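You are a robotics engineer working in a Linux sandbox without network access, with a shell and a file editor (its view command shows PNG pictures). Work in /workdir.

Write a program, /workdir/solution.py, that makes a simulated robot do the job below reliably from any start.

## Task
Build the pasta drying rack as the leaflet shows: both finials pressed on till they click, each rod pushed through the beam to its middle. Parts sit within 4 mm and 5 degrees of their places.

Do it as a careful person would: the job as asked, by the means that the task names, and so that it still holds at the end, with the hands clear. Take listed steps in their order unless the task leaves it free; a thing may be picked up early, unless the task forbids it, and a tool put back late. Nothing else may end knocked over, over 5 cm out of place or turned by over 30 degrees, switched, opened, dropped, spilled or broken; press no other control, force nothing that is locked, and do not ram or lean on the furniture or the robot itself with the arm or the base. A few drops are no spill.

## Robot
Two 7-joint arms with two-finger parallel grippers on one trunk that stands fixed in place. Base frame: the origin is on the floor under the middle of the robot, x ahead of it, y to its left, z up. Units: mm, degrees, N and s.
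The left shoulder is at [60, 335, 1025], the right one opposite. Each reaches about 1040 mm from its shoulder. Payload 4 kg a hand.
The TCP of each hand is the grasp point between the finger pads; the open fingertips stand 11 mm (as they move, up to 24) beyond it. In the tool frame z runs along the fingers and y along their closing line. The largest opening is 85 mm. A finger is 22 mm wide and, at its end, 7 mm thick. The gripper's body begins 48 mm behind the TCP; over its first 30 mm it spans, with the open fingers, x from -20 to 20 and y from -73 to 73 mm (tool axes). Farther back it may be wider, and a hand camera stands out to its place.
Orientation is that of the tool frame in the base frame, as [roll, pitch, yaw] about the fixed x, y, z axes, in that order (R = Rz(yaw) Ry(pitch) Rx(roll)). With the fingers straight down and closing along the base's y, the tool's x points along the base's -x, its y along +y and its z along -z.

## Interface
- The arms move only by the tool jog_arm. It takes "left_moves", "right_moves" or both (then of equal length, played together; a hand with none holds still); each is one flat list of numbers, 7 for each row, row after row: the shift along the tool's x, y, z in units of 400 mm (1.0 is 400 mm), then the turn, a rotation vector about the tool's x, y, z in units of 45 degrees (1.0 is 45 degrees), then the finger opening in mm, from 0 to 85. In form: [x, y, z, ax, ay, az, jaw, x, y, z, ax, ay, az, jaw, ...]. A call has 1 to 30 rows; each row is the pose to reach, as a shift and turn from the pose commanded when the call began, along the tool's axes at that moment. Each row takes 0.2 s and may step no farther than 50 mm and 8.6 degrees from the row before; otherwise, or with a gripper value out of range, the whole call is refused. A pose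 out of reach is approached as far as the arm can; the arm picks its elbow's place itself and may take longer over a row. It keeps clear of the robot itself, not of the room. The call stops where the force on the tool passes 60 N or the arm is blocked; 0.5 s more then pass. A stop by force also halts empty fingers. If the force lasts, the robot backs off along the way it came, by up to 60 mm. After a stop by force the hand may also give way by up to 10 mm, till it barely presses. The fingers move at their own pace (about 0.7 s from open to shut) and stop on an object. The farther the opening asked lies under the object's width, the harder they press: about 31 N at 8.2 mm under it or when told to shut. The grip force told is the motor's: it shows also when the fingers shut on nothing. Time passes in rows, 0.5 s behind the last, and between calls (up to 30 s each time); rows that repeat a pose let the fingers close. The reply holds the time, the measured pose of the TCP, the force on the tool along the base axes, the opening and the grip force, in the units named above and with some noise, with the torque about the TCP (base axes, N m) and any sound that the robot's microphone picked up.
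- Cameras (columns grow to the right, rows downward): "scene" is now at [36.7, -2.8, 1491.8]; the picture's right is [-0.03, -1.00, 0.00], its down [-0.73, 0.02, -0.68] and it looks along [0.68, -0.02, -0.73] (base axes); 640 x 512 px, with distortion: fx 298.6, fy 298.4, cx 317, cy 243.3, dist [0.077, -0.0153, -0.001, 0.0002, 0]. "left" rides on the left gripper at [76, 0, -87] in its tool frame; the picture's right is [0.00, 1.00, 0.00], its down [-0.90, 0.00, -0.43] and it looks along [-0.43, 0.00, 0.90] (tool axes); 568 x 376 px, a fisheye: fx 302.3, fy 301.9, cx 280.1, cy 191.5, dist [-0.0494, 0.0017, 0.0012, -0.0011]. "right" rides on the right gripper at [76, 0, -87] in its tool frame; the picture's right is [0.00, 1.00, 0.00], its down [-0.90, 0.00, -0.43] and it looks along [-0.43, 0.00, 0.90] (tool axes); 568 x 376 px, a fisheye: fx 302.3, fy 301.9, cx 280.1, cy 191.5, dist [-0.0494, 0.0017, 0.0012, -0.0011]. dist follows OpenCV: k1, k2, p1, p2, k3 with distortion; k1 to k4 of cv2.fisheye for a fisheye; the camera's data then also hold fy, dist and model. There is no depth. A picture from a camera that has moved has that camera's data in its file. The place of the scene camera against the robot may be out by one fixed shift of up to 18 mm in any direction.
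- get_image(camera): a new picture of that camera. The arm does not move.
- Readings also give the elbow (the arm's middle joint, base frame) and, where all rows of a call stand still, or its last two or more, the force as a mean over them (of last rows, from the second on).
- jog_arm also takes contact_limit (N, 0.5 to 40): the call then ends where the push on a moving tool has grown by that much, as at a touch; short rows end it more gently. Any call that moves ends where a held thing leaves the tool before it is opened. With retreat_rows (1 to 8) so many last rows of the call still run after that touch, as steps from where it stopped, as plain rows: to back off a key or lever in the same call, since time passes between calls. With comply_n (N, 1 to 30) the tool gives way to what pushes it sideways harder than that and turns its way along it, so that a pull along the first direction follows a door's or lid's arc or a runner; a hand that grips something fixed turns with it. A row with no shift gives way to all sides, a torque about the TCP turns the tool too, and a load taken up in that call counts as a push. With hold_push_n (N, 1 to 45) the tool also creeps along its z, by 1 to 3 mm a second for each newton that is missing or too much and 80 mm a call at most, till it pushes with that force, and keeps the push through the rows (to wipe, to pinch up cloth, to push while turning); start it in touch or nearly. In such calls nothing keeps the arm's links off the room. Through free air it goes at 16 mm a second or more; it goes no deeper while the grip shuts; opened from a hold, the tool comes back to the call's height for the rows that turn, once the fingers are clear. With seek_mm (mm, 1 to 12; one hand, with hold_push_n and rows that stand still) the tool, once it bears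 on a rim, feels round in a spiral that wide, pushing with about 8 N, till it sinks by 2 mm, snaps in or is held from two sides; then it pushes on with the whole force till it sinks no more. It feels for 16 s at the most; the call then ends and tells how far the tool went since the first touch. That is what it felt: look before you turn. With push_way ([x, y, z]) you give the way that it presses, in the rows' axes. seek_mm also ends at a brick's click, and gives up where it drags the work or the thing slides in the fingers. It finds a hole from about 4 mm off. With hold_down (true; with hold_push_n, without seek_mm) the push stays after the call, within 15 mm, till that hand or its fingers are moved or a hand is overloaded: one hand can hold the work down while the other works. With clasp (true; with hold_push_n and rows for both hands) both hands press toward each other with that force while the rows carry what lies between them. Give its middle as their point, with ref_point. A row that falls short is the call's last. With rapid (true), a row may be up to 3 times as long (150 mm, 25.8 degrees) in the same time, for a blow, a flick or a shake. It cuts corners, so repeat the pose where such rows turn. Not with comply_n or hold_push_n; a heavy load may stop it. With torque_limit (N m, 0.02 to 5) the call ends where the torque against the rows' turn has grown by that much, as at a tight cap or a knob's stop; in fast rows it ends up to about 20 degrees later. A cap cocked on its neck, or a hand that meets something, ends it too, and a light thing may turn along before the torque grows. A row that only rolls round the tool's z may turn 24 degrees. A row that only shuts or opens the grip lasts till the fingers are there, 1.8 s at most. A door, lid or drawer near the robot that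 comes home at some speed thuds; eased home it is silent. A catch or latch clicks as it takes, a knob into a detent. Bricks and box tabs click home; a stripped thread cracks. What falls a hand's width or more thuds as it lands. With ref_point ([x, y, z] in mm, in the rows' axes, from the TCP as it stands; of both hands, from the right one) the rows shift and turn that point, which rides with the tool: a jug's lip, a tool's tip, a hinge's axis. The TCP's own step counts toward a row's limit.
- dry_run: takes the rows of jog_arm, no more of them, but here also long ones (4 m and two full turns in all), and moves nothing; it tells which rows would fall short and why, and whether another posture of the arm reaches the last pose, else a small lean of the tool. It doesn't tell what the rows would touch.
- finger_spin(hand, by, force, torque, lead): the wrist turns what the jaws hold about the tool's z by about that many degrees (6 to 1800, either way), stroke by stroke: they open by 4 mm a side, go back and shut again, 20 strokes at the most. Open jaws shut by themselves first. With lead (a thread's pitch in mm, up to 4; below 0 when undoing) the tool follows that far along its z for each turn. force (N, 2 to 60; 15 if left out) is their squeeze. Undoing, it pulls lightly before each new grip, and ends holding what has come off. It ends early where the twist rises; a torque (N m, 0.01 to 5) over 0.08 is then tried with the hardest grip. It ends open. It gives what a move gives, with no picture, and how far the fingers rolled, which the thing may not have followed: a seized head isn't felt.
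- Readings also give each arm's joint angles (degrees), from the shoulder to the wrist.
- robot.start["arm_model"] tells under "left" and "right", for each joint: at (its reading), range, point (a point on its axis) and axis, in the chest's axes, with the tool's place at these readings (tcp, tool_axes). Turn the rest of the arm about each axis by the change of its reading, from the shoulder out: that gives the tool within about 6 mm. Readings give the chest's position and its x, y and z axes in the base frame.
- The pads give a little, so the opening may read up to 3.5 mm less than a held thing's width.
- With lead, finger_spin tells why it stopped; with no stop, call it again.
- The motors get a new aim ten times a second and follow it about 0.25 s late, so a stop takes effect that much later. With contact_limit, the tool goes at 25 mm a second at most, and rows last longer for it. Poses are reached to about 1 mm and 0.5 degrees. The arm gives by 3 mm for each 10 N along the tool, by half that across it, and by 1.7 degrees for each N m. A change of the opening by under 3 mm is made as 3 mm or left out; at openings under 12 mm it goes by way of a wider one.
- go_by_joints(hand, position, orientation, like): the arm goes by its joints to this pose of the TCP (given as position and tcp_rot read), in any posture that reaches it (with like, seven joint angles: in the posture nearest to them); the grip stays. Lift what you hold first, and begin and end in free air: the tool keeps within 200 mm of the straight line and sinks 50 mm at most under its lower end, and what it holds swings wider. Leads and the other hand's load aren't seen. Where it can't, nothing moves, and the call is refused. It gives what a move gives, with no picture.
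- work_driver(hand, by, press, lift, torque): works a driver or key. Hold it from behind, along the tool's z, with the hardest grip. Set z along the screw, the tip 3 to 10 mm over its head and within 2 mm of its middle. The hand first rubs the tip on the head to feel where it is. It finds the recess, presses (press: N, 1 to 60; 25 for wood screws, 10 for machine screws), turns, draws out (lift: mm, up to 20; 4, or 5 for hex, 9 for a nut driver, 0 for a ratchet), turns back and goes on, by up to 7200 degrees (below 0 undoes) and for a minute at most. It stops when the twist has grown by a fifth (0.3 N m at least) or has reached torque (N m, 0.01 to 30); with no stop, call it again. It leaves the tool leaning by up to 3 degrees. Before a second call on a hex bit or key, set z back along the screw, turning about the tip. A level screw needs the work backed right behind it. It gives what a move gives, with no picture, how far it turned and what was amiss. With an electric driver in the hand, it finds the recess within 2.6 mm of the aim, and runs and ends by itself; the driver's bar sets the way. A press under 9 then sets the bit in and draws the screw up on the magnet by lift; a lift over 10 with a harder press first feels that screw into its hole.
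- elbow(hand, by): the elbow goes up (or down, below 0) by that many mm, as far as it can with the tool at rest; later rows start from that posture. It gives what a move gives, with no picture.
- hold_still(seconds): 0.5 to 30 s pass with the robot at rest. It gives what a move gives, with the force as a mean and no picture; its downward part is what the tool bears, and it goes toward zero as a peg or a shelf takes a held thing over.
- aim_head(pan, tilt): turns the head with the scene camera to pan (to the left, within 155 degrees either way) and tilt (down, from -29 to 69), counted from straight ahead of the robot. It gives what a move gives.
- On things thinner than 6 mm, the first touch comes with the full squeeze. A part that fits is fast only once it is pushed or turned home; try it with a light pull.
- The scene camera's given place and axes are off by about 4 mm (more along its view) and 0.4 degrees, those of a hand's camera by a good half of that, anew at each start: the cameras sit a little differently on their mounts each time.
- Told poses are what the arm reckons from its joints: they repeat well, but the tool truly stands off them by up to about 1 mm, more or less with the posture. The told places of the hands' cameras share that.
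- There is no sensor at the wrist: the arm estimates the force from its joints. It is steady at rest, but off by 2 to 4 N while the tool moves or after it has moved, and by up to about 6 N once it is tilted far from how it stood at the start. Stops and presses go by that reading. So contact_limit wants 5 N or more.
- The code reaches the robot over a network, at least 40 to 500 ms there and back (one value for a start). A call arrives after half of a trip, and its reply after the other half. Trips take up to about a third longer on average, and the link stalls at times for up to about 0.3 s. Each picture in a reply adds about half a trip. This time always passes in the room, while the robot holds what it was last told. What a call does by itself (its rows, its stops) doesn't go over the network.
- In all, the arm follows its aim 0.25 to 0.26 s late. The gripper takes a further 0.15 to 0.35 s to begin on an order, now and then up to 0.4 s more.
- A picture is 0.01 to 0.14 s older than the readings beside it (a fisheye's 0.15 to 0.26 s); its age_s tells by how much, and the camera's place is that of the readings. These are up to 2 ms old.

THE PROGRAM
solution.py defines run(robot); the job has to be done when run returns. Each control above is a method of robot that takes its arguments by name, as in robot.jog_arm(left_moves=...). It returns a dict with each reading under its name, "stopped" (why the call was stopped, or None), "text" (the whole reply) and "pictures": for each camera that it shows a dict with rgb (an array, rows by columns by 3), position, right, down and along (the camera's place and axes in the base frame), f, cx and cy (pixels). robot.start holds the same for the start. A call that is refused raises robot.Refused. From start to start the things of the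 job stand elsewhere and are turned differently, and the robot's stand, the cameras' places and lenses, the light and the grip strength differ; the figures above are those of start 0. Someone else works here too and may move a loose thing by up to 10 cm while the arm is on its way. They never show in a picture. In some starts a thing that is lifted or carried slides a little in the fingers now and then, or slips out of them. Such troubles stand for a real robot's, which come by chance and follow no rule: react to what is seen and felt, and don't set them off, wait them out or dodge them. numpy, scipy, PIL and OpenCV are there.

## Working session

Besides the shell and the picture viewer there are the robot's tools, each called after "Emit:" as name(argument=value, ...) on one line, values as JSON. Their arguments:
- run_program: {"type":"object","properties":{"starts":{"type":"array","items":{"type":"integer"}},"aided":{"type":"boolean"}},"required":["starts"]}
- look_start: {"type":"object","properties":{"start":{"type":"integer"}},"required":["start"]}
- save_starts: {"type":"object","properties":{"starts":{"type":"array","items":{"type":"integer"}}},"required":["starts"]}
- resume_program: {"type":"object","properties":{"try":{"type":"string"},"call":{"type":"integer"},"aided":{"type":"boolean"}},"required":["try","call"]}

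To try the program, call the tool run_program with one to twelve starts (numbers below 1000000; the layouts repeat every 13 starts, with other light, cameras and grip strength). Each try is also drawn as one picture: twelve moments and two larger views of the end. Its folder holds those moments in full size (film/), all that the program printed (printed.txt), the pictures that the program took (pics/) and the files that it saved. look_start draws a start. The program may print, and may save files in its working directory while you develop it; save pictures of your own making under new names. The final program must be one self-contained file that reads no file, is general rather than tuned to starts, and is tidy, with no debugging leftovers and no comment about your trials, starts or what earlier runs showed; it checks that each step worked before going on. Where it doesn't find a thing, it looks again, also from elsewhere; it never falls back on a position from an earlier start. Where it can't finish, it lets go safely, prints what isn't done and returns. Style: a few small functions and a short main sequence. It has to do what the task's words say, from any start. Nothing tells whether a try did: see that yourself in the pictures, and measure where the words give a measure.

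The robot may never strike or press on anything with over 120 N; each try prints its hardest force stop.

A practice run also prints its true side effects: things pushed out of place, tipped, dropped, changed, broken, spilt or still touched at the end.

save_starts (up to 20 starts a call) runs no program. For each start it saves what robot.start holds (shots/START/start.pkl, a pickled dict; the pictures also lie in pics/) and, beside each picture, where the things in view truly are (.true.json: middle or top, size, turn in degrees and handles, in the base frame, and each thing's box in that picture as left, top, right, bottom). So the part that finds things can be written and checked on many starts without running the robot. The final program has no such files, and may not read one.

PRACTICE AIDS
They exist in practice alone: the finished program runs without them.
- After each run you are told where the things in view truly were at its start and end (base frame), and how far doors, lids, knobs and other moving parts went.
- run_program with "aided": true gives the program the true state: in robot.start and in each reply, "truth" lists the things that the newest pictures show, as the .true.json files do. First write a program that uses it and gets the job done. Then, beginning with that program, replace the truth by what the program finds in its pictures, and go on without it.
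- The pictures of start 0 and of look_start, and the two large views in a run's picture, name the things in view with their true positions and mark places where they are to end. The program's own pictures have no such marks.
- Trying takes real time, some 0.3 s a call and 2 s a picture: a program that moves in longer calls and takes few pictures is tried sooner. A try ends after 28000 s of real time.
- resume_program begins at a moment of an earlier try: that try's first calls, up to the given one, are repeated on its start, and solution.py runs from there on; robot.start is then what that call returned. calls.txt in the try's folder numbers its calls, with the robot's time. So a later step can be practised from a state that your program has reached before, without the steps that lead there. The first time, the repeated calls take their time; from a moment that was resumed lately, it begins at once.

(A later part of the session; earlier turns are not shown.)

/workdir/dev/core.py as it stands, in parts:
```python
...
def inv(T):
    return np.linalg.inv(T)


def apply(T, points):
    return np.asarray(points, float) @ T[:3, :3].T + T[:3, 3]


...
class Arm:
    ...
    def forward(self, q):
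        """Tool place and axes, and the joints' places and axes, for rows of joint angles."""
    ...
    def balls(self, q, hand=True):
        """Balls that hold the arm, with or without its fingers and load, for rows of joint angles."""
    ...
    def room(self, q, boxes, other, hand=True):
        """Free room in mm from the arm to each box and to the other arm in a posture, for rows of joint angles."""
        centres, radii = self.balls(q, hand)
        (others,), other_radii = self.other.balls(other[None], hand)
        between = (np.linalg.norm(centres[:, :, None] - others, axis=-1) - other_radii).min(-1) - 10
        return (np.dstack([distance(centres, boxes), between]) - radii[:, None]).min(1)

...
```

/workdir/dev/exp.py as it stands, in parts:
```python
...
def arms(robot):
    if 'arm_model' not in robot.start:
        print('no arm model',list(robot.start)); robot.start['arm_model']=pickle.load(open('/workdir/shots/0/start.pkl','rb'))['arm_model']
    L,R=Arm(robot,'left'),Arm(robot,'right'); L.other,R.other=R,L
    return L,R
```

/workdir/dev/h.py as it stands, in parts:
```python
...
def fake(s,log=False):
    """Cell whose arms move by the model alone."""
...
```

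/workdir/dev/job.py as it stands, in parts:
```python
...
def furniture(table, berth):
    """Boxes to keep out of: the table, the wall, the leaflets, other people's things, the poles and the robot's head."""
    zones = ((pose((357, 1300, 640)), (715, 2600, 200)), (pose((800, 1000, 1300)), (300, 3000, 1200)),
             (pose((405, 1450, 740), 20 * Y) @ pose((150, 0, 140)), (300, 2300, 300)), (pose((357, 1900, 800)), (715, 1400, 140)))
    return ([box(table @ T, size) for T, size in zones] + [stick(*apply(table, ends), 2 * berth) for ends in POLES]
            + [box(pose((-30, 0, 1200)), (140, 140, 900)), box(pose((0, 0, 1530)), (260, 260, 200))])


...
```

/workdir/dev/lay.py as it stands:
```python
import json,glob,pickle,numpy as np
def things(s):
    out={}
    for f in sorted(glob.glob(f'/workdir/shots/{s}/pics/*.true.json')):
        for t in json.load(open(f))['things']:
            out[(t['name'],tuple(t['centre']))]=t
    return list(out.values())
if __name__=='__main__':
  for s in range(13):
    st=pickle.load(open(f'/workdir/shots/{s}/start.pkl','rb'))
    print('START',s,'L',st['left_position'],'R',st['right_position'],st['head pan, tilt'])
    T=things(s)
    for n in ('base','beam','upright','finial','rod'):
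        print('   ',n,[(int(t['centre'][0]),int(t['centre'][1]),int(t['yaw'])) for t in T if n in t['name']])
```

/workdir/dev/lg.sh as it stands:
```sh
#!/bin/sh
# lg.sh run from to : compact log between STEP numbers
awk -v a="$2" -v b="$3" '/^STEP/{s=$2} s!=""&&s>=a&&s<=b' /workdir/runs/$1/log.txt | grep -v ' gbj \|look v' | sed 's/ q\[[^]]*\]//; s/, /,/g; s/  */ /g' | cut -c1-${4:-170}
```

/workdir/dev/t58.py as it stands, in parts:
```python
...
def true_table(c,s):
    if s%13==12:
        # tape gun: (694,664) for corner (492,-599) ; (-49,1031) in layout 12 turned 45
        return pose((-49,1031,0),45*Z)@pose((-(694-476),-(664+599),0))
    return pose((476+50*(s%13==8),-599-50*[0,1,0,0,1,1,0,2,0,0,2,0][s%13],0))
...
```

```bash
cd /workdir; cat dev/act.py; cat dev/t62.py; cat dev/t58.py | head -40; cat dev/h.py
```

```text
# ---------------------------------------------------------------- checking by sight

def sight(view, parts, slacks, pivot=None, least=0.55):
    """The move by which parts come to match a picture.  Of several slacks, a later one has to match clearly better."""
    fits = [view.fit(parts, slack, pivot) for slack in slacks]
    move, share = fits[np.argmax([share - 0.05 * number for number, (_, share) in enumerate(fits)])]
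    if share < least:
        raise Trouble(f"the {parts[0].kind.name} is not where it should be")
    return move


def sight_rack(cell, view):
    """Take the rack's pose from a picture, by all its parts but the rods."""
    cell.place_rack(frame((*cell.rack[:2, 3], TABLE_Z + BASE.lying[2, 3]), Z, cell.rack[:3, 0]))
    parts = [part for part in cell.built if part.kind is not ROD]
    cell.place_rack(sight(view, parts, [(2, 2, 1.2, 0.2, 0.2, 0.6), (6, 6, 1.5, 0.3, 0.3, 2)]) @ cell.rack)


def sight_held(view, arm, eye):
    """Take from a picture how the part sits in the fingers; it may have slid between them."""
    slacks = [(1, 0.4, 1, 0.3, 0.5, 0.3), (7, 0.5, 7, 0.5, 8, 0.5)] if eye is arm else [(3, 3, 3, 1, 1, 1), (8, 3, 8, 1, 5, 1)]
    part = arm.part
    part.pose = sight(view, [part], slacks[part.kind is ROD:], arm.pose, 0.45) @ part.pose
    arm.held = inv(arm.pose) @ part.pose


def middle_for(rod):
    return pose((0, HOLES[np.abs(HOLES - rod.seat[1, 3]).argmin()], 178.5))


def sight_rod(cell, view, rod):
    """Find a rod in its hole: first its slant, then where its ends match.  A long end sinks by the hole's play."""
    x = rod.seat[0, 3]
    hole = cell.rack @ middle_for(rod) @ pose(turn=np.degrees(0.92 / np.clip(112.5 - abs(x), 12, 28)) * np.sign(x) * (abs(x) > 14) * Y)
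    rod.pose = hole @ pose(x * X)
    rod.pose = sight(view, [rod], [(0.1, 0.5, 0.3, 0.1, 0.2, 1.5)], hole, 0.5) @ rod.pose
    rod.pose = max((pose(shift * rod.pose[:3, 0]) for shift in range(-25, 26)), key=partial(view.support, rod)) @ rod.pose
    rod.pose = sight(view, [rod], [(3, 0.5, 0.3, 0.1, 0.2, 0.5)], hole, 0.5) @ rod.pose
    rod.seat = inv(cell.rack) @ rod.pose


def sight_seated(cell, view, part):
    """How a part sits in the rack, by a picture in which the rack was just sighted."""
    if part.kind is ROD:
        sight_rod(cell, view, part)
        return part.seat
    return inv(cell.rack) @ sight(view, [part], [(3, 3, 3, 1, 1, 1)], least=0.5) @ part.pose


def overlook(cell, y):
    """Bring a hand's camera over the rods' near ends, where they stand out against the table; gives that arm."""
    options = [(abs(lean - 30) * (1 + (lean > 30)) + abs(yaw) / 2 + abs(side) / 4 + RNG.uniform(0, 30 * cell.setbacks), arm,
                [cell.rack @ frame((-100, y + side, 178.5), -Z, heading(yaw)) @ pose(turn=lean * Y) @ pose((23, 0, -134))])
               for arm in cell.arms for lean in (30, 20, 38, 46) for yaw in (0, 20, -20) for side in (0, 50, -50)]
    plan = cheapest(options, cell.reach)[1]
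    if not plan:
        raise Trouble("the rack cannot be brought into view")
    cell.travel(plan.arm, plan.q)
    return plan.arm


# ---------------------------------------------------------------- taking, handing over and putting down

def grip_part(cell, plan):
    """Come over a part, make sure of its place, and shut the fingers on it; false if it lies otherwise than planned for."""
    arm, part, poses, lie = plan.arm, plan.part, plan.poses, plan.part.lie
    cell.travel(arm, plan.q)
    arm.exits = [poses[0]]
    for _ in range(3):
        arm.go(poses[1], jaw=cell.opening(poses[2], part.kind, part)[0])
        view, before = cell.look(arm), poses[2]
        if part in cell.built:
            sight_rack(cell, view)
            sight_rod(cell, view, part)
        elif refine(view, part, 0.03) < 0.55:
            raise Trouble(f"the {part.kind.name} is not where it was")
        poses = taking(part.pose @ plan.roll, part.lie, plan.grip)
        shift, turn = apart(before, poses[2])
        if part.lie is not lie or turn > 15:
            arm.back_out()
            return False
        if shift < 6:
            break
    arm.go(poses[1])
    arm.exits = [poses[3]]
    arm.move(poses[2], step=6, contact_limit=10)
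    high = arm.pose[2, 3] - poses[2][2, 3]
    if high > 7:
        raise Trouble(f"the fingers cannot get down to the {part.kind.name}")
    part.pose = part.pose @ plan.roll
    arm.grasp(part, pose(high * Z) @ poses[2])
    return True


def fetch(cell, kind, seat):
    """Take up a loose part for a seat; gives the arm that holds it.  One that lies awkwardly is first laid anew."""
    for _ in range(6):
        direct = plan_taking(cell, kind, seat)
        plan = direct or plan_taking(cell, kind, None)
        if not plan:
            break
        plan.part.pose = plan.at
        if grip_part(cell, plan):
            cell.loose.remove(plan.part)
            plan.arm.back_out()
            if direct:
                return plan.arm
            put_down(cell, plan.arm)
    raise Trouble(f"no {kind.name} lies within reach")


def hand_over(cell, giver):
    """Pass the beam to the other hand, which can then carry it out ahead of itself."""
    taker, beam, offer = giver.other, giver.part, plan_offer(cell, giver, giver.held)[1]
    if not offer:
        raise Trouble("the beam cannot change hands")
    cell.travel(giver, offer.q)
    giver.stand = giver.q
    plan = cell.reach(taker, [beam.pose @ cross_grip(giver) @ pose(-back * Z) for back in (120, 0)])[1]
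    if plan.q is None:
        raise Trouble("the beam cannot change hands")
    cell.travel(taker, plan.q)
    taker.exits = [plan.poses[0]]
    for back in (120, 60):
        taker.go(beam.pose @ cross_grip(giver) @ pose(-back * Z), jaw=60)
        sight_held(cell.look(taker), giver, taker)
    home = beam.pose @ cross_grip(giver)
    taker.go(home, step=10, contact_limit=10)
    taker.grasp(beam, home)
    taker.exits, giver.stand, beam.lie = [], giver.home, TIPPED_BEAM
    giver.release(50)
    giver.go(giver.pose @ pose(-90 * Z))
    return taker


def put_down(cell, arm):
    """Lay the held part on a free place of the table."""
    part, plan = arm.part, plan_laying(cell, arm, arm.part, arm.held)[1]
    if not plan:
        raise Trouble(f"there is no place to put the {part.kind.name} down")
    cell.travel(arm, plan.q)
    arm.move(pose(20 * Z) @ plan.poses[1])
    arm.move(plan.poses[1], step=4, contact_limit=8)
    arm.release(cell.opening(arm.pose, part.kind)[0])
    part.lie = laid(part)
    cell.loose.append(part)
    arm.move(plan.poses[0])


# ---------------------------------------------------------------- seating

PROBES = ((0, 0), (0, 0), (1.5, 0), (-1.5, 0), (0.5, 1.5), (0.5, -1.5), (3, 0), (-3, 0), (2, 2), (2, -2), (-2, -2), (-2, 2))


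def aim(cell, arm, seat, short):
    """The tool pose that has the held part so far short of a seat.  A rod is aimed a little high, as it droops."""
    return cell.rack @ pose(Z * (arm.part.kind is ROD)) @ seat @ pose(-short * arm.part.kind.way) @ inv(arm.held)


def way_left(cell, arm, seat):
    return -(inv(cell.rack @ seat) @ arm.part.pose)[:3, 3] @ arm.part.kind.way


def line_up(cell, arm, eye, seat):
    """Bring the held part squarely before its seat, seeing both in one picture."""
    kind = arm.part.kind
    for _ in range(3):
        arm.go(aim(cell, arm, seat, kind.gap), step=15)
        view = cell.look(eye)
        sight_rack(cell, view)
        sight_held(view, arm, eye)
        shift, turn = apart(aim(cell, arm, seat, kind.gap), arm.pose)
        if shift < 2.5 and turn < 1.5:
            break
    arm.go(aim(cell, arm, seat, kind.gap - 5), step=10)


def press(arm, home, rim, click):
    """Press down toward a tool pose till it is reached, or else till it clicks, and ease off; gives the height left.
    It is no use pressing on where the tool is held up higher than rim, or slides on past its home."""
    free, arm.clicked = arm.force[2], False
    arm.move(pose(-2 * Z) @ home, step=4, contact_limit=10)
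    for _ in range(20):
        left, aimed = arm.pose[2, 3] - home[2, 3], arm.aim[2, 3] - home[2, 3]
        if not (-2.5 if click else 2) < left < rim or arm.clicked or arm.force[2] - free > (28 if left < 8 else 12) or left - aimed > 30:
            break
        arm.move(pose((aimed - 4) * Z) @ home, step=4, rest=2)
    arm.move(pose(left * Z) @ home, step=8)
    return left


def lower(cell, arm, seat):
    """Press the held part down onto its seat; false if it meets the rim or jams."""
    return press(arm, aim(cell, arm, seat, 0), arm.part.kind.gap - 14, arm.part.kind is FINIAL) < 8


def start_rod(cell, arm, seat):
    """Put the held rod's tip into its hole; false if it makes the beam lean instead."""
    arm.move(aim(cell, arm, seat, 104), step=4, contact_limit=6)
    top = [part for part in cell.built if part.kind is BEAM or part.kind is FINIAL]
    lean = sight(cell.look(arm), top, [(1, 1, 1, 0.2, 2, 0.5)], cell.rack, 0.45)
    left = way_left(cell, arm, inv(cell.rack) @ lean @ cell.rack @ seat)
    return left < 108.5 and arm.move(aim(cell, arm, seat, ROD_STARTED), step=4, contact_limit=6)


def slide_rod(cell, arm, seat, short):
    """Slide the held rod in its hole till it is so far short of its middle.  It goes a little nose down:
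    the beam leans that way under the drag, and would lock on a level rod."""
    left = way_left(cell, arm, seat)
    tilted = pose(seat[:3, 3], 2 * np.sign(left - short) * Y) @ pose(-seat[:3, 3]) @ seat
    arm.move(aim(cell, arm, tilted, left))
    arm.move(aim(cell, arm, tilted, short), step=4, contact_limit=6)
    arm.move(aim(cell, arm, seat, way_left(cell, arm, seat)))


def leave(cell, arm, part, seat=None):
    """Let go of a part that is in the rack, and draw back."""
    part.seat, arm.exits = inv(cell.rack) @ part.pose if seat is None else seat, [arm.pose @ pose(-110 * Z)]
    arm.release(cell.opening(arm.pose, part.kind)[0])
    cell.built.append(part)
    cell.place_rack(cell.rack)
    arm.back_out()


def insert(cell, arm, seat):
    """Carry the held part to its seat and put it in; gives the part, and the arm whose camera has it in view."""
    part, kind, eye = arm.part, arm.part.kind, arm
    plan = plan_seating(cell, arm, kind, arm.held, seat)[1]
    if not plan and part.lie is BEAM:
        return insert(cell, hand_over(cell, arm), seat)
    if not plan:
        raise Trouble(f"the {kind.name} cannot be seated with this grip")
    cell.travel(arm, plan.q)
    arm.go(plan.poses[0])
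    if kind is BEAM:
        arm.stand = arm.q
        eye = cell.face(cell.rack @ pose(170 * Z), [arm.other], -45 * np.sign(arm.other.points[1, 1]), 30) or arm
        arm.stand = arm.home
    view = cell.look(eye)
    sight_rack(cell, view)
    sight_held(view, arm, eye)
    arm.exits, side = plan.poses[:1], inv(arm.held)[:3, 1]
    for along, across in PROBES:
        probe = plan.seat @ pose(along * np.cross(side, kind.way) + across * side)
        line_up(cell, arm, eye, probe)
        arm.exits.append(aim(cell, arm, probe, kind.gap))
        if (start_rod if kind is ROD else lower)(cell, arm, probe):
            break
        arm.move(arm.exits.pop(), step=10)
    else:
        raise Trouble(f"the {kind.name} does not go in")
    part.fast = kind is not FINIAL
    if kind is ROD and not short_of_home(kind, arm.held):
        slide_rod(cell, arm, probe, 1)
    leave(cell, arm, part, None if kind is ROD else plan.seat)
    part.fast = part.fast or arm.clicked
    return part, eye


# ---------------------------------------------------------------- setting right what is in the rack

def shift_rod(cell, eye, rod):
    """Take a rod that is in the beam by its near end, and slide it to just short of its middle; gives the arm that did."""
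    seat, short = middle_for(rod), 10 if rod.seat[0, 3] > 0 else 1

    def price(arm, grip):
        poses = taking(rod.pose, ROD, grip)
        home = cell.rack @ seat @ pose(-short * X) @ inv(rod.pose) @ poses[2]
        cost, plan = cell.reach(arm, poses[:3] + [home, home @ pose(-110 * Z)])
        plan.part, plan.roll, plan.grip = rod, np.eye(4), grip
        return cost, plan

    plan = cheapest([(abs(lean - 40) + 60 * (arm is not eye), arm, (-75, lean, 0))
                     for arm in cell.arms for lean in (40, 25, 10, -5)], price)[1]
    if not plan or not grip_part(cell, plan):
        raise Trouble("the rod's end is out of reach")
    cell.built.remove(rod)
    try:
        slide_rod(cell, plan.arm, seat, short)
    finally:
        leave(cell, plan.arm, rod)
    return plan.arm


def point_at(cell, eye, ways):
    """Bring the shut fingers of a hand up to the rack; gives the arm and the pose it is to push to.

    ways: each a cost, and the tool's poses in the rack's frame before and after the push."""
    def price(arm, before, after):
        cost, plan = cell.reach(arm, [cell.rack @ T for T in (before @ pose(-100 * Z), before, after)])
        return cost, (plan, before, after)

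    choice = cheapest([(cost + 60 * (arm is not eye), arm, *poses) for arm in cell.arms for cost, *poses in ways], price)[1]
    if not choice:
        raise Trouble("the rack is out of reach")
    (plan, before, after), arm = choice, choice[0].arm
    cell.travel(arm, plan.q)
    arm.go(plan.poses[0], jaw=0, rest=4)
    sight_rack(cell, cell.look(arm))
    arm.exits = [plan.poses[0], cell.rack @ before]
    arm.go(cell.rack @ before, step=20)
    return arm, cell.rack @ after


def nudge_rod(cell, eye, rod):
    """Push a rod the last bit by its end: hanging free, it does not drag the beam along.  Gives the arm that did."""
    ends, ways = (apply(rod.seat, -110 * X), apply(middle_for(rod), -102.7 * X)), []
    for lean in (35, 47, 20, 5):
        x, z = FINGERTIP[(FINGERTIP @ heading(lean)[:2]).argmax()]
        ways.append((abs(lean - 35), *(frame(end, -Z, X) @ pose(turn=lean * Y) @ pose((-x, 0, -z)) for end in ends)))
    arm, goal = point_at(cell, eye, ways)
    arm.move(goal, step=3, contact_limit=6)
    rod.seat = middle_for(rod)
    arm.back_out()
    return arm


def press_home(cell, eye, part):
    """Press on a part's top with the shut fingers till it clicks, or bears as much as that can take; gives the arm."""
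    top = part.seat[:3, 3] + (part.kind.size[2] / 2 - 3) * Z
    tips = [(lean + abs(yaw) / 10, frame(top, -Z, heading(yaw)) @ pose(turn=lean * Y) @ pose(-24 * Z))
            for lean in (0, 15, 30) for yaw in (0, 45, -45)]
    arm, goal = point_at(cell, eye, [(cost, pose(28 * Z) @ T, T) for cost, T in tips])
    part.fast = -2.5 < press(arm, goal, 20, True) < 20 or arm.clicked
    arm.back_out()
    return arm


def set_right(cell, eye, part):
    mend = press_home if part.kind is not ROD else nudge_rod if -20 < part.seat[0, 3] < 0 else shift_rod
    return mend(cell, eye, part)


# ---------------------------------------------------------------- the job

def build_in(cell, kind, seat):
    """One step of the leaflet, taken up from wherever it stands, and checked; rods are centred exactly afterwards."""
    part = next((part for part in cell.built if part.kind is kind and abs(part.seat[1, 3] - seat[1, 3]) < 12), None)
    if part:
        eye = overlook(cell, seat[1, 3] / 2)
    else:
        part, eye = insert(cell, next((arm for arm in cell.arms if arm.part), None) or fetch(cell, kind, seat), seat)
    for _ in range(5):
        view = cell.look(eye)
        sight_rack(cell, view)
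        if apart(sight_seated(cell, view, part), seat)[0] < (20 if kind is ROD else 3.5) and part.fast:
            return
        eye = set_right(cell, eye, part)
    raise Trouble(f"the {kind.name} does not sit right")


def finish(cell):
    """Look the rack over from above; centre the rods, and press the finials again if one was heard to come off."""
    for _ in range(6):
        eye = overlook(cell, 0)
        view = cell.look(eye)
        sight_rack(cell, view)
        if any(arm.popped for arm in cell.arms):
            eye.popped = eye.other.popped = False
            for part in cell.built:
                part.fast = part.kind is not FINIAL
        faults = [part for part in cell.built if not part.fast or part.kind is ROD and abs(sight_seated(cell, view, part)[0, 3]) > 2.4]
        if not faults:
            return
        for part in faults:
            eye = set_right(cell, eye, part)
    raise Trouble("the rods do not come to their middles")


def withdraw(cell, put_back):
    """Back both hands out of the work; if asked, they also lay back what they hold."""
    for arm in cell.arms:
        arm.stand = arm.home
        arm.back_out()
    for arm in cell.arms:
        if arm.part and put_back:
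            put_down(cell, arm)


def insist(cell, work, *details):
    """Do a piece of work; after a trouble look over the table anew and try again, every second time with a new grip."""
    for cell.setbacks in range(7):
        try:
            if any(arm.brushed for arm in cell.arms):
                cell.arrange(cell.table, min(cell.berth + 15, 55))
            if cell.setbacks:
                withdraw(cell, cell.setbacks % 2 == 0)
                cell.survey()
            return work(cell, *details)
        except (Trouble, cell.robot.Refused) as trouble:
            print("Trouble:", last := trouble)
    raise Trouble(last)


def clear_hands(cell):
    """Let go safely and take both hands away from the rack."""
    for work in [partial(withdraw, cell, True)] + [partial(cell.travel, arm, arm.home) for arm in cell.arms]:
        with suppress(Trouble, cell.robot.Refused):
            work()


def run(robot):
    cell = None
    todo = [("finding the parts", Cell.survey), *((kind.name, build_in, kind, seat) for kind, seat in STEPS), ("centring", finish)]
    try:
        cell = Cell(robot)
        while todo:
            insist(cell, *todo[0][1:])
            todo.pop(0)
    except (Trouble, robot.Refused) as trouble:
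        print("Stopped:", trouble)
    if cell:
        clear_hands(cell)
    print("Not done: " + ", ".join(step[0] for step in todo) if todo else "The rack is built.")
from h import *
from t58 import true_table
for s in map(int,sys.argv[1:]):
    c=fake(s); TT=true_table(c,s); poles=furniture(TT,0)[4:12]; R=c.arms[1]; t=time.time()
    for a in c.arms: a.stand=a.q; a.jaw=85
    near=[]
    def swing(q,a):
        if a is R: near.extend(a.room(np.linspace(a.q,q,25),poles,a.other.q)[:,:8].min(1))
        c.setq(a,q)
    for a in c.arms: a.swing=lambda q,a=a:swing(q,a)
    r0=R.room(R.q[None],c.fixed,c.arms[0].q)[0]; q0=R.q
    c.arrange(c.table,25); note=''
    try:
        for spot in SURVEY[0]:
            a=c.face(c.table@pose((*spot,TABLE_Z+30)),c.arms); note+=a.side[0] if a else '-'
    except Trouble as e: note+=' FAIL '+str(r0.round())+str(q0)
    if not near or min(near)<25 or 'FAIL' in note or time.time()-t>6: print(s,s%13,six(inv(TT)@c.table)[:2].round(),'model %d'%r0.min(),'true start %d min %d'%(near[0],min(near)) if near else '',note,'%.0fs'%(time.time()-t),flush=True)
from h import *
# true frames (scene convention: 16 mm before the edge)
def true_table(c,s):
    if s%13==12:
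        # tape gun: (694,664) for corner (492,-599) ; (-49,1031) in layout 12 turned 45
        return pose((-49,1031,0),45*Z)@pose((-(694-476),-(664+599),0))
    return pose((476+50*(s%13==8),-599-50*[0,1,0,0,1,1,0,2,0,0,2,0][s%13],0))
NEW=dict(b0=((-403,65,1369),(-225,188,1274)),b1=((-361,98,1443),(-262,124,1482)),b1b=((-262,124,1482),(-160,180,1466)),b2=((-361,98,1443),(-238,150,1622)),b5=((-361,98,1443),(-507,-15,1179)),
 b3=((-299,-8,965),(-132,120,935)),b4=((-299,-8,965),(-82,15,1030)),post=((-955,-75,0),(-955,-75,2000)))
if __name__=='__main__':
  cells={s:fake(s) for s in range(13)}
  for s,c in cells.items(): print(s,six(c.table)[[0,1,5]],six(true_table(c,s))[[0,1,5]])
  rows=[]
  for f in sorted(glob.glob('/workdir/runs/*/log.txt')):
    run,s=re.search(r'runs/(\d+)_start(\d+)',f).groups(); s=int(s)
    c=cells[s%13]; a=c.arms[1]; Q=[a.q];fl=[0]; T=true_table(c,s)
    for l in open(f):
        m=re.search(r' r (gbj|move) .* q(\[[^]]*\])',l)
        if m: Q.append(eval(m.group(2))); fl.append('leant' in l)
    Q=np.array(Q,float); B=[stick(*apply(T,e),0) for e in NEW.values()]
    _,_,P,A=a.forward(Q)
    cen,rad=a.balls(Q); d=distance(cen,B); 
    links=np.concatenate([P[:,i,None]+np.linspace(0,1,21)[:,None]*(P[:,j]-P[:,i])[:,None] for i,j in((1,3),(3,5))],1); dl=distance(links,B)
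    for n,(q,k) in enumerate(zip(Q,fl)):
        i,b=np.unravel_index(dl[n].argmin(),dl[n].shape); rows.append((int(run),s,n,k,dl[n].min(),i,b,(d[n]-rad[:,None]).min(),*q))
  R=np.array(rows); seen=set(); n=0
  print('run start n leant dist link branch room q')
  for r in R[np.argsort(R[:,4])]:
    key=(r[1]%13,r[3],r[6],r[5]//3,r[2]==0)
    if key in seen: continue
    seen.add(key); print(r.astype(int).tolist()); n+=1
    if n>45: break
import sys,pickle,glob,json,time,os,re
sys.path.insert(0,'/workdir/dev')
exec(''.join(open('/workdir/dev/%s.py'%n).read() for n in ('core','parts','vision','job','act')))
from lay import things
np.set_printoptions(precision=2,suppress=True,linewidth=200)
KINDS={k.name:k for k in (BASE,UPRIGHT,BEAM,FINIAL,ROD)}; KINDS['pads']=OPEN_PADS
LIES=[BASE,UPRIGHT,BEAM,FINIAL,ROD,TIPPED_BEAM,TIPPED_FINIAL,UPTURNED_FINIAL,BARE_ROD]; BEAM.tipped,FINIAL.tipped,ROD.tipped=TIPPED_BEAM,TIPPED_FINIAL,BARE_ROD
def lieno(p): return [l is p.lie for l in LIES].index(True)
def start(s): return pickle.load(open(f'/workdir/shots/{s}/start.pkl','rb'))
def draw(v,items,sc=1.6,crop=None,label=''):
    im=cv2.resize(np.clip(v.rgb,0,255).astype(np.uint8)[...,::-1],None,fx=sc,fy=sc,interpolation=cv2.INTER_CUBIC)
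    for parts,move,col in items:
        p,_=v.outline(parts,move)
        if len(p):
          for u in (v.pixels(p)+.5)*sc-.5: cv2.circle(im,(int(u[0]*16),int(u[1]*16)),14,col,-1,cv2.LINE_AA,4)
    if crop: im=im[int(crop[1]*sc):int(crop[3]*sc),int(crop[0]*sc):int(crop[2]*sc)].copy()
    cv2.putText(im,str(label),(5,20),0,0.7,(0,255,255),2)
    return im
def show(ims,cols):
    h=max(i.shape[0] for i in ims); w=max(i.shape[1] for i in ims); rows=(len(ims)+cols-1)//cols
    M=np.zeros((rows*h,cols*w,3),np.uint8)
    for k,i in enumerate(ims): M[k//cols*h:k//cols*h+i.shape[0],k%cols*w:k%cols*w+i.shape[1]]=i
    cv2.imwrite('/workdir/pics/a.png',M)
def six(T): return np.concatenate([T[:3,3],turn_of(T)])
def mkparts(l): return [Part(KINDS[n] if isinstance(n,str) else SimpleNamespace(name='hand',solids=fingers(round(abs(n)))),T) for n,T in l]
def load(f):
    d=pickle.load(open(f,'rb')); v=View(d['picture'],d['pose'],mkparts(d['parts'])); v.d=d
    return v
class FakeRobot:
    class Refused(Exception): pass
    def __init__(self,s): self.start=start(s)
def fake(s,log=False):
    """Cell whose arms move by the model alone."""
    c=Cell.__new__(Cell); r=c.robot=FakeRobot(s); c.loose=[]; c.built=[]; c.setbacks=0
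    c.arms=L,R=Arm(r,'left'),Arm(r,'right'); L.other,R.other=R,L
    c.table=find_table([View(r.start['pictures']['scene'])]); c.berth=25; c.fixed=furniture(c.table,25); c.path=[]
    def setq(a,q):
        a.q=q; (at,),(Rm,),_,_=a.forward(q[None]); a.pose=frame(at,Rm[:,2],Rm[:,0]); c.path.append((a.side[0],*at.round().astype(int).tolist()))
        if a.part: a.part.pose=a.pose@a.held
    for a in c.arms: a.swing=lambda q,a=a:setq(a,q)
    c.setq=setq
    return c
```

```bash
cd /workdir; sh dev/lg.sh runs/036_start78 1 40 220; ls runs/036_start78 runs/036_start78/film
```

```text
runs/036_start78:
calls.txt
film
film.png
log.txt
pics
printed.txt
solution.py
v000.pkl
v001.pkl

runs/036_start78/film:
00_0s.png
01_3s.png
02_8s.png
03_8s.png
04_15s.png
05_24s.png
06_47s.png
07_55s.png
08_62s.png
09_62s.png
10_68s.png
11_68s.pngawk: fatal: cannot open file `/workdir/runs/runs/036_start78/log.txt' for reading: No such file or directory
```

```bash
cd /workdir; sh dev/lg.sh 036_start78 1 40 240; cat runs/036_start78/printed.txt | head -20; cat shots/78/pics/*scene*.true.json | head -c 1500
```

```text
Trouble: stopped (right hand): the arm was blocked (upper arm on something outside); the commanded pose is now the measured one
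Trouble: stopped (right hand): the arm was blocked; the commanded pose is now the measured one
Trouble: stopped (right hand): the force on the tool passed its limit at 60 N (the readings are from after the stop); the commanded pose is now the measured one
Trouble: the right arm finds no free way
Trouble: the right arm finds no free way
Trouble: stopped (right hand): the force on the tool passed its limit at 70 N (the readings are from after the stop); the commanded pose is now the measured one
Trouble: stopped (right hand): the force on the tool passed its limit at 79 N (the readings are from after the stop); the commanded pose is now the measured one
Stopped: stopped (right hand): the force on the tool passed its limit at 79 N (the readings are from after the stop); the commanded pose is now the measured one
Not done: finding the parts, upright, upright, beam, finial, finial, rod, rod, rod, rod, rod, rod, rod, rod, centring
{"time_s": 0.0, "things": [{"name": "pasta rack base", "centre": [794.0, -82.0, 753.0], "size": [350.0, 110.0, 27.0], "yaw": -87.0, "tilt": 0, "foot_top_z": [740.0, 767.0], "box": [277, 190, 386, 225]}, {"name": "rack upright", "centre": [584.0, 108.0, 754.0], "size": [28.0, 28.0, 215.0], "yaw": -97.0, "tilt": 90, "foot_top_z": [740.0, 768.0], "box": [233, 252, 308, 268]}, {"name": "rack upright", "centre": [584.0, -137.0, 754.0], "size": [28.0, 28.0, 215.0], "yaw": -92.0, "tilt": 90, "foot_top_z": [740.0, 768.0], "box": [318, 250, 392, 264]}, {"name": "rack beam", "centre": [523.0, -16.0, 755.0], "size": [350.0, 28.0, 30.0], "yaw": 90.0, "tilt": 0, "foot_top_z": [740.0, 770.0], "box": [250, 265, 378, 286]}, {"name": "drying rod", "centre": [739.0, 395.0, 756.0], "size": [12.0, 12.0, 200.0], "yaw": -112.0, "tilt": 90, "foot_top_z": [750.0, 762.0], "box":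 [158, 209, 193, 248]}, {"name": "drying rod", "centre": [723.0, 356.0, 756.0], "size": [12.0, 12.0, 200.0], "yaw": -112.0, "tilt": 90, "foot_top_z": [750.0, 762.0], "box": [171, 213, 204, 252]}, {"name": "drying rod", "centre": [707.0, 318.0, 756.0], "size": [12.0, 12.0, 200.0], "yaw": -112.0, "tilt": 90, "foot_top_z": [750.0, 762.0], "box": [183, 224, 211, 256]}, {"name": "drying rod", "centre": [691.0, 279.0, 756.0], "size": [12.0, 12.0, 200.0], "yaw": -112.0, "tilt": 90, "foot_top_z": [750.0, 762.0], "box": [196, 211, 233, 260]}, {"name": "drying rod", "centre": [670.0, -365.0, 756.0], "size": [12.0, 12.0, 200.0], "yaw": -
```

View /workdir/runs/036_start78/film/00_0s.png

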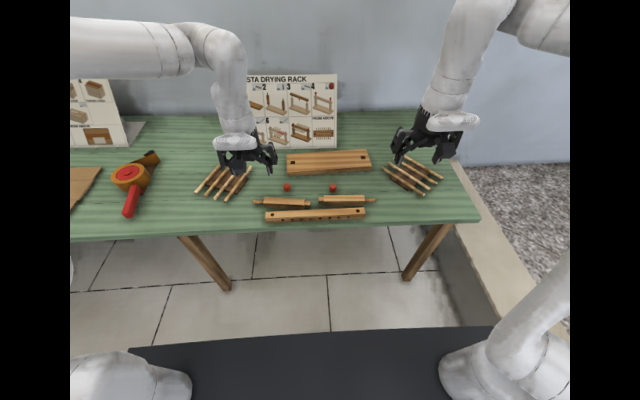

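View /workdir/runs/036_start78/film/05_24s.png

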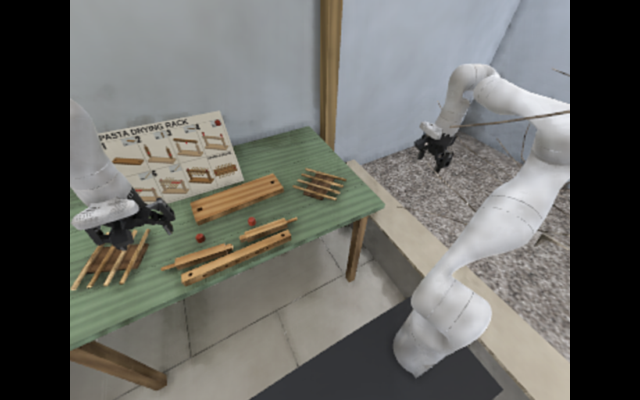

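```bash
cd /workdir; cat dev/lg.sh; cut -c1-260 runs/036_start78/log.txt | head -40; cat dev/dbg.py | head -60
```

```text
#!/bin/sh
# lg.sh run from to : compact log between STEP numbers
awk -v a="$2" -v b="$3" '/^STEP/{s=$2} s!=""&&s>=a&&s<=b' /workdir/runs/$1/log.txt | grep -v ' gbj \|look v' | sed 's/ q\[[^]]*\]//; s/, /,/g; s/  */ /g' | cut -c1-${4:-170}
     fit v0 pads s3 share 0.84 d[0.3, -0.5, 1.9, -0.0, -0.0, 0.0] at [519.7, 157.9, 986.2] 0.0s
     fit v1 pads s3 share 0.86 d[2.6, 1.1, 4.0, -0.0, 0.0, 0.0] at [468.6, -271.1, 1051.5] 0.0s
     8.5 r gbj [489.4, -294.8, 1048.4] F[-0.6, -1.3, 0.3] w85.1/0.0 q[136, -42, 90, 87, 42, 92, 135] dq 0  
    11.0 r gbj [534.8, -656.2, 893.6] F[1.1, -0.9, -0.3] w85.1/0.0 q[102, -66, 97, 82, 60, 74, 103] dq 0  
  EXC swing Trouble stopped (right hand): the arm was blocked (upper arm on something outside); the commanded pose is now the measured one
  EXC survey Trouble stopped (right hand): the arm was blocked (upper arm on something outside); the commanded pose is now the measured one
  > withdraw
  EXC swing Trouble stopped (right hand): the arm was blocked; the commanded pose is now the measured one
  EXC survey Trouble stopped (right hand): the arm was blocked; the commanded pose is now the measured one
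  > withdraw
  EXC swing Trouble stopped (right hand): the force on the tool passed its limit at 60 N (the readings are from after the stop); the commanded pose is now the measured on
  EXC survey Trouble stopped (right hand): the force on the tool passed its limit at 60 N (the readings are from after the stop); the commanded pose is now the measured on
  > withdraw
  EXC survey Trouble the right arm finds no free way
  > withdraw
  EXC survey Trouble the right arm finds no free way
  > withdraw
  EXC swing Trouble stopped (right hand): the force on the tool passed its limit at 70 N (the readings are from after the stop); the commanded pose is now the measured on
  EXC survey Trouble stopped (right hand): the force on the tool passed its limit at 70 N (the readings are from after the stop); the commanded pose is now the measured on
  > withdraw
    54.7 r gbj [457.1, -779.1, 868.8] F[2.9, 6.2, 4.6] w85.1/0.1 q[104, -68, 105, 66, 65, 89, 90] dq 1  {'stops so far': '4, the hardest at 70 N'}
  EXC swing Trouble stopped (right hand): the force on the tool passed its limit at 79 N (the readings are from after the stop); the commanded pose is now the measured on
  EXC survey Trouble stopped (right hand): the force on the tool passed its limit at 79 N (the readings are from after the stop); the commanded pose is now the measured on
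  > withdraw
    62.2 r gbj [516.8, -728.2, 832.2] F[1.3, -1.8, 0.5] w85.1/0.1 q[96, -73, 98, 87, 73, 67, 77] dq 0  {'the right upper arm leant on something, up to 26 N': '', 'hardest press of base, trunk or arm so far': '37 N', 'stops so far': '5, the hardest at 79 N'}
  EXC swing Trouble stopped (right hand): the arm was blocked (upper arm on something outside); the commanded pose is now the measured one
    66.0 l gbj [424.5, 268.8, 1003.3] F[1.5, -0.5, -1.4] w85.1/0.2 q[-42, 33, -76, 97, 26, 78, 142] dq 0  {'the right upper arm leant on something, up to 18 N': '', 'hardest press of base, trunk or arm so far': '62 N', 'stops so far': '6, the hardest at 79 N'}
    68.4 l gbj [319.9, 359.2, 1029.6] F[1.0, -0.3, -0.5] w85.1/0.0 q[-80, 35, -113, 113, 33, 84, 139] dq 2  {'the right upper arm leant on something, up to 18 N': '', 'hardest press of base, trunk or arm so far': '62 N', 'stops so far': '6, the hardest at 79 N
END 15


import pickle,time,traceback
_LOG=open('log.txt','w')
def log(*a): print(*a,file=_LOG,flush=True)
def LOG(a, tag, extra=''):
    r = a.reply; h = a.side
    more = {k: v for k, v in r.items() if k not in ('stopped', 'text', 't', 'truth', 'pictures') and not k.startswith(('left_', 'right_', 'chest', 'head', 'left joints', 'right joints', 'stopped'))}
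    log(f"  {r['t']:6.1f} {h[0]} {tag} {r[h+'_position']} F{r[h+'_force']} w{r[h+'_width']}/{r[h+'_finger_force']} q{np.round(a.q).astype(int).tolist()} {extra} {(r['stopped'] or '')[:220]} {more or ''}")
def _wrap(cls, name, after):
    old = getattr(cls, name)
    def new(self, *a, **k):
        try: out = old(self, *a, **k)
        except Exception as e:
            log('  EXC', name, type(e).__name__, str(e)[:150]); raise
        after(self, out, a, k); return out
    setattr(cls, name, new)
def r1(v,n=1): return np.round(v,n).tolist()
def six(T): return np.concatenate([T[:3,3],turn_of(T)])
_wrap(Arm, 'swing', lambda s, o, a, k: LOG(s, 'gbj', 'dq %d'%np.abs(a[0]-s.q).max()))
_wrap(Arm, 'move', lambda s, o, a, k: LOG(s, 'move', ('e%s'%r1(six(inv(a[0])@s.pose)) if a and a[0] is not None else '')+(' cl' if 'contact_limit' in k else '')))
NV=[0]
_init=View.__init__
def _vinit(self,picture,*a,**k):
    _init(self,picture,*a,**k); self.picture=picture; self.number=NV[0]; NV[0]+=1
View.__init__=_vinit
_fit=View.fit
def _vfit(self,parts,slack,pivot=None):
    t=time.process_time(); M,share=_fit(self,parts,slack,pivot); t=time.process_time()-t
    P=pose(parts[0].pose[:3,3]) if pivot is None else pivot
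    name=getattr(parts[0].kind,'name','pads')+('+%d'%(len(parts)-1) if len(parts)>1 else '')
    log(f"     fit v{self.number} {name} s{slack[0]} share {share:.2f} d{r1(six(inv(P)@M@P))} at {r1((M@parts[0].pose)[:3,3])} {t:.1f}s")
    if not hasattr(self,'fits'): self.fits=[]
    self.fits.append(dict(name=name,parts=desc(parts),move=M,slack=slack,pivot=pivot,share=share,others=desc([p for p in self.parts if p not in parts])))
    save(self)
    return M,share
View.fit=_vfit
def desc(parts): return [(getattr(p.kind,'name',None) or float(p.kind.solids[0].corners[:,1].min()*2),p.pose) for p in parts]
def save(v):
    pickle.dump(dict(picture=v.picture,pose=v.pose,fits=getattr(v,'fits',[]),parts=desc(v.parts)),open('v%03d.pkl'%v.number,'wb'))
_wrap(Cell,'look',lambda s,o,a,k:(log('     look v%d'%o.number),save(o)))

class Counted:
    def __init__(s,r): s.r=r; s.n=0; s.start=r.start; s.Refused=r.Refused; s.truth=None
    def __getattr__(s,name):
        def call(**k):
            s.n+=1; out=getattr(s.r,name)(**k)
            if name=='get_image' and 'truth' in out:
                s.truth=out['truth']; log('      T',truthline(out['truth']))
            if name in('hold_still','get_image') and 'heard' in out: log('   HEARD',out['heard'])
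            return out
        return call
WANT=lambda t:t['centre'][2]>775 and t['name'].split()[-1] in('beam','rod','finial')
def resumed(robot,s,step):
    now=dict(robot.start); robot.start.update(pickle.load(open(f'/workdir/shots/{s}/start.pkl','rb')))
    c=Cell(robot)
    for a in c.arms: a.read(robot.hold_still(seconds=0.5))
    far=pose((3000,0,0))
    c.built=[Part(BASE,far,np.eye(4))]+[Part(k,far,seat) for k,seat in STEPS[:step]]
    c.place_rack(c.table@pose((315,590,753.5)))
```

```bash
cd /workdir/dev; cat > t63.py <<'E'
from h import *
from t58 import true_table
for s in sorted(map(int,sys.argv[1:])):
    c=fake(s); TT=true_table(c,s); R=c.arms[1]
    _,_,P,_=R.forward(R.q[None]); P=apply(inv(TT),P[0])
    poles=furniture(TT,0)[4:12]
    r=R.room(R.q[None],poles,c.arms[0].q)[0][:8]
    cen,rad=R.balls(R.q[None]); y=(apply(inv(TT),cen[0])[:,1]-rad).min()
    if r.min()<60 or y<60: print(s,s%13,R.q.round().astype(int),'elbow',P[3].round(),'wrist',P[5].round(),'room',r.round().astype(int),'ymin',int(y))
E
python t63.py $(ls ../shots)
```

```text
0 0 [ -41    5    6   94   -1   81 -133] elbow [-392.  242. 1444.] wrist [-175.   19. 1397.] room [ 44  -6   8  19  24 109  48 571] ymin -58
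2 2 [  3  28 -28  75  13  80 150] elbow [-222.  273. 1398.] wrist [  43.  435. 1344.] room [ 37 111  66 148 164 235 246 600] ymin 200
3 3 [-18  19 -39  82  12  83 159] elbow [-289.  220. 1423.] wrist [   1.  338. 1387.] room [ 34  49  44  69  78 237 244 585] ymin 155
5 5 [ -52    5   -3   93    0   82 -132] elbow [-398.  288. 1444.] wrist [-186.   60. 1400.] room [ 51   9   8  39  47 110  58 598] ymin -17
6 6 [-13  22 -34  91  13  71 157] elbow [-264.  226. 1415.] wrist [   7.  349. 1313.] room [ 28  57  44  87  98 218 243 589] ymin 161
7 7 [-37  33 -75  87  32  84 141] elbow [-246.  227. 1383.] wrist [  -5.  427. 1355.] room [ 25  79  57 113 118 291 312 637] ymin 162
8 8 [-24  28 -55  86  23  78 147] elbow [-295.  185. 1400.] wrist [ -39.  357. 1337.] room [  5  33  42  50  52 213 254 545] ymin 119
9 9 [  0  20 -40  82  13  82 141] elbow [-274.  261. 1421.] wrist [ -37.  463. 1378.] room [ 51  85  72 108 121 240 248 591] ymin 195
11 11 [  1  26 -26  80  11  76 153] elbow [-234.  266. 1404.] wrist [  35.  412. 1330.] room [ 38 100  63 135 149 236 246 598] ymin 199
12 12 [ 53  28   2  77  -1  75 129] elbow [-472.  244. 1397.] wrist [-170.  281. 1316.] room [ 45 116 119 116 115 138 216 372] ymin 157
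38 12 [ 49  26  -1  81   0  73 130] elbow [-484.  230. 1403.] wrist [-185.  261. 1310.] room [ 28 103 118 103 102 124 197 369] ymin 155
39 0 [-17  21 -36  90  13  74 158] elbow [-279.  221. 1420.] wrist [   0.  337. 1334.] room [ 30  50  44  74  85 215 243 586] ymin 155
40 1 [-10  32 -46  83  23  75 142] elbow [-202.  273. 1384.] wrist [  35.  463. 1303.] room [ 40 123  66 164 178 264 282 624] ymin 207
41 2 [  2  28 -28  80  13  75 150] elbow [-220.  270. 1397.] wrist [  40.  429. 1319.] room [ 35 110  63 148 163 235 245 600] ymin 199
42 3 [ -6  20 -43  86  14  79 141] elbow [-280.  248. 1423.] wrist [ -42.  446. 1366.] room [ 46  74  64  95 107 239 247 589] ymin 183
43 4 [ -35   25   15   86   -7   70 -129] elbow [-271.  212. 1405.] wrist [ -80.  -13. 1299.] room [ 24  51  36  78  85  97  -8 608] ymin -92
44 5 [-22  29 -55  85  24  79 146] elbow [-237.  237. 1397.] wrist [  14.  416. 1338.] room [ 28  78  49 116 127 264 279 615] ymin 171
45 6 [ -6  19 -43  87  13  79 142] elbow [-282.  248. 1423.] wrist [ -43.  444. 1366.] room [ 46  73  64  94 105 239 247 589] ymin 182
47 8 [-24  27 -57  82  23  83 147] elbow [-298.  185. 1401.] wrist [ -38.  359. 1366.] room [  7  32  42  48  50 230 254 545] ymin 120
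48 9 [  1  21 -38  85  13  79 141] elbow [-271.  265. 1420.] wrist [ -36.  465. 1361.] room [ 52  89  74 113 126 240 248 592] ymin 198
50 11 [ -2  19 -39  83  12  82 142] elbow [-284.  258. 1424.] wrist [ -40.  453. 1384.] room [ 53  82  73 101 114 240 249 590] ymin 192
52 0 [-19  20 -40  83  13  82 158] elbow [-286.  218. 1422.] wrist [   1.  338. 1380.] room [ 31  47  44  68  78 236 243 585] ymin 152
56 4 [ -38    4    8   93   -1   82 -134] elbow [-393.  294. 1444.] wrist [-170.   76. 1402.] room [ 54  14   5  51  62 115  61 599] ymin -1
61 9 [  5  28 -26  74  12  81 150] elbow [-224.  279. 1399.] wrist [  43.  439. 1350.] room [ 41 115  71 152 167 236 247 601] ymin 201
62 10 [-36  35 -79  86  35  86 138] elbow [-230.  219. 1371.] wrist [  -1.  434. 1356.] room [ 11  84  55 122 127 286 307 638] ymin 153
63 11 [ -2  19 -39  83  12  82 143] elbow [-285.  258. 1424.] wrist [ -40.  452. 1384.] room [ 53  83  73 102 114 241 248 589] ymin 193
64 12 [ 46  24  -1  87   1  69 133] elbow [-499.  221. 1410.] wrist [-205.  239. 1300.] room [  3  94 122  94  91 113 177 366] ymin 153
65 0 [-11  23 -35  85  13  76 155] elbow [-258.  232. 1413.] wrist [  15.  369. 1339.] room [ 29  63  46  94 107 235 243 591] ymin 167
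66 1 [-32  24 -58  90  21  78 152] elbow [-277.  221. 1410.] wrist [  -9.  371. 1344.] room [ 33  56  49  80  87 239 280 608] ymin 156
67 2 [-12  23 -38  79  14  83 154] elbow [-260.  230. 1414.] wrist [  18.  371. 1375.] room [ 29  61  45  91 104 235 243 590] ymin 164
68 3 [ -2  24 -26  81  10  78 156] elbow [-251.  258. 1412.] wrist [  26.  390. 1346.] room [ 40  87  62 118 132 237 246 595] ymin 192
69 4 [ -7  31 -42  80  21  77 144] elbow [-206.  286. 1388.] wrist [  39.  471. 1319.] room [ 52 131  74 170 185 266 284 625] ymin 221
70 5 [ -51   24   -4   82    2   75 -133] elbow [-314.  183. 1409.] wrist [-104.  -36. 1326.] room [ 17  23  33  36  38 108 -10 599] ymin -113
71 6 [ -36   24   13   84   -6   72 -130] elbow [-279.  163. 1409.] wrist [ -80.  -60. 1313.] room [-12  14  19  41  46 134  -2 581] ymin -138
72 7 [-38  31 -77  83  30  90 143] elbow [-255.  231. 1388.] wrist [  -8.  425. 1389.] room [ 32  78  59 108 114 296 315 636] ymin 166
77 12 [ 47  21   1  78   0  80 133] elbow [-514.  225. 1417.] wrist [-205.  240. 1365.] room [ 10  85  68  86  86 147 195 365] ymin 154
78 0 [136 -41  88  89  41  92 132] elbow [-213.   92. 1348.] wrist [  -5.  327. 1365.] room [-23  80  56 110 110 207 215 593] ymin 26
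200 5 [-29  25 -57  86  21  80 151] elbow [-269.  227. 1409.] wrist [  -2.  385. 1356.] room [ 34  62  50  89  98 259 280 610] ymin 162
201 6 [-18  21 -38  88  13  76 158] elbow [-281.  218. 1420.] wrist [   0.  336. 1345.] room [ 29  48  43  71  81 220 243 586] ymin 152
202 7 [-34  34 -75  84  32  86 140] elbow [-233.  233. 1379.] wrist [   3.  441. 1362.] room [ 24  88  58 126 132 291 312 639] ymin 168
203 8 [-20  29 -50  90  23  72 146] elbow [-281.  195. 1395.] wrist [ -35.  367. 1299.] room [  7  45  45  67  70 206 254 548] ymin 130
204 9 [ -7  19 -44  84  13  82 143] elbow [-288.  246. 1425.] wrist [ -44.  440. 1384.] room [ 48  71  65  89 101 240 247 588] ymin 180
205 10 [-43  34 -83  87  34  89 140] elbow [-255.  206. 1378.] wrist [ -16.  410. 1375.] room [ 11  67  54  97 100 282 306 633] ymin 140
206 11 [  2  30 -30  77  15  77 147] elbow [-210.  272. 1392.] wrist [  44.  444. 1323.] room [ 32 116  63 156 171 234 245 602] ymin 199
207 12 [ 51  26   1  78   0  77 130] elbow [-485.  236. 1404.] wrist [-181.  266. 1332.] room [ 38 105 103 105 104 136 205 370] ymin 156
208 0 [-20  15 -52  90  12  81 148] elbow [-321.  226. 1433.] wrist [ -62.  398. 1386.] room [ 50  54  62  62  69 241 247 581] ymin 160
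209 1 [-24  27 -56  84  23  80 147] elbow [-246.  236. 1401.] wrist [  12.  409. 1351.] room [ 31  74  50 109 119 265 280 614] ymin 170
210 2 [-14  22 -36  87  13  75 156] elbow [-268.  224. 1416.] wrist [   8.  351. 1337.] room [ 29  55  44  83  94 230 243 588] ymin 159
211 3 [-14  22 -38  84  13  79 156] elbow [-270.  224. 1417.] wrist [  10.  354. 1356.] room [ 29  55  44  82  93 235 243 588] ymin 159
213 5 [-30  24 -59  81  20  86 152] elbow [-275.  230. 1411.] wrist [  -2.  383. 1394.] room [ 39  62  53  86  95 268 281 609] ymin 164
214 6 [ -9  24 -34  83  14  78 154] elbow [-252.  237. 1411.] wrist [  21.  378. 1345.] room [ 29  69  47 102 114 235 243 592] ymin 171
215 7 [-38  36 -80  87  35  87 138] elbow [-233.  214. 1371.] wrist [  -4.  429. 1356.] room [  8  81  55 118 122 285 305 637] ymin 148
216 8 [ -7  32 -46  76  22  81 142] elbow [-249.  237. 1384.] wrist [  -8.  433. 1337.] room [ 22  85  63 117 123 253 256 557] ymin 171
217 9 [-11  22 -35  82  12  80 156] elbow [-267.  233. 1417.] wrist [  14.  364. 1366.] room [ 33  62  49  90 102 236 244 589] ymin 168
218 10 [-39  35 -81  87  35  87 138] elbow [-240.  211. 1373.] wrist [  -8.  423. 1361.] room [  9  76  54 111 114 286 306 636] ymin 145
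219 11 [-17  15 -49  86  11  84 148] elbow [-319.  231. 1433.] wrist [ -59.  404. 1400.] room [ 52  59  66  67  75 241 248 581] ymin 166
220 12 [ 50  25   0  72   0  83 130] elbow [-490.  233. 1406.] wrist [-180.  268. 1369.] room [ 44  99  74  99  99 158 216 369] ymin 155
221 0 [ -7  24 -33  83  14  76 153] elbow [-247.  241. 1409.] wrist [  23.  385. 1337.] room [ 30  74  49 108 121 234 243 593] ymin 175
222 1 [-21  31 -59  82  26  82 142] elbow [-223.  234. 1389.] wrist [  21.  428. 1350.] room [ 20  84  47 126 136 262 277 617] ymin 169
223 2 [  1  26 -26  81  11  76 153] elbow [-237.  265. 1406.] wrist [  33.  408. 1330.] room [ 38  97  63 132 147 236 246 597] ymin 198
224 3 [ -1  27 -29  81  13  75 151] elbow [-230.  260. 1403.] wrist [  34.  411. 1325.] room [ 34  96  58 132 147 235 245 598] ymin 195
225 4 [-23  28 -56  82  23  83 147] elbow [-245.  238. 1401.] wrist [  14.  413. 1364.] room [ 32  76  51 111 122 265 280 615] ymin 172
226 5 [-33  28 -56  86  23  78 156] elbow [-257.  208. 1398.] wrist [  21.  341. 1338.] room [ 14  54  40  85  93 231 268 610] ymin 142
227 6 [ -9  18 -44  88  12  79 144] elbow [-294.  242. 1427.] wrist [ -49.  429. 1370.] room [ 48  67  64  84  94 240 247 586] ymin 176
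228 7 [-36  36 -63  82  32  81 152] elbow [-227.  221. 1370.] wrist [  47.  369. 1326.] room [ 11  87  56 126 131 260 302 639] ymin 155
229 8 [-14  32 -50  85  25  75 142] elbow [-254.  210. 1384.] wrist [ -19.  402. 1304.] room [  5  65  51  96 101 244 253 554] ymin 144
230 9 [  3  29 -27  82  14  72 149] elbow [-212.  274. 1393.] wrist [  42.  434. 1298.] room [ 34 116  65 156 171 234 245 602] ymin 200
232 11 [-17  21 -40  83  13  81 157] elbow [-278.  220. 1419.] wrist [   6.  346. 1370.] room [ 29  50  43  74  84 236 243 586] ymin 154
233 12 [ 49  29  -2  83   1  68 128] elbow [-463.  233. 1393.] wrist [-175.  274. 1274.] room [ 24 110 143 110 106 122 207 372] ymin 155
234 0 [-18  16 -51  88  12  82 146] elbow [-314.  229. 1431.] wrist [ -59.  406. 1386.] room [ 49  56  62  66  74 241 247 582] ymin 163
235 1 [-18  30 -52  84  24  78 144] elbow [-223.  249. 1392.] wrist [  23.  434. 1327.] room [ 32  94  54 134 146 264 280 619] ymin 184
236 2 [ -6  20 -44  87  14  79 142] elbow [-280.  248. 1423.] wrist [ -43.  446. 1365.] room [ 46  74  64  95 107 239 247 589] ymin 183
237 3 [ -8  18 -45  85  13  82 143] elbow [-293.  244. 1426.] wrist [ -47.  434. 1384.] room [ 49  69  65  86  96 240 247 587] ymin 178
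238 4 [-29  24 -58  83  21  84 151] elbow [-272.  230. 1410.] wrist [  -1.  386. 1380.] room [ 38  63  53  89  98 268 281 610] ymin 165
```

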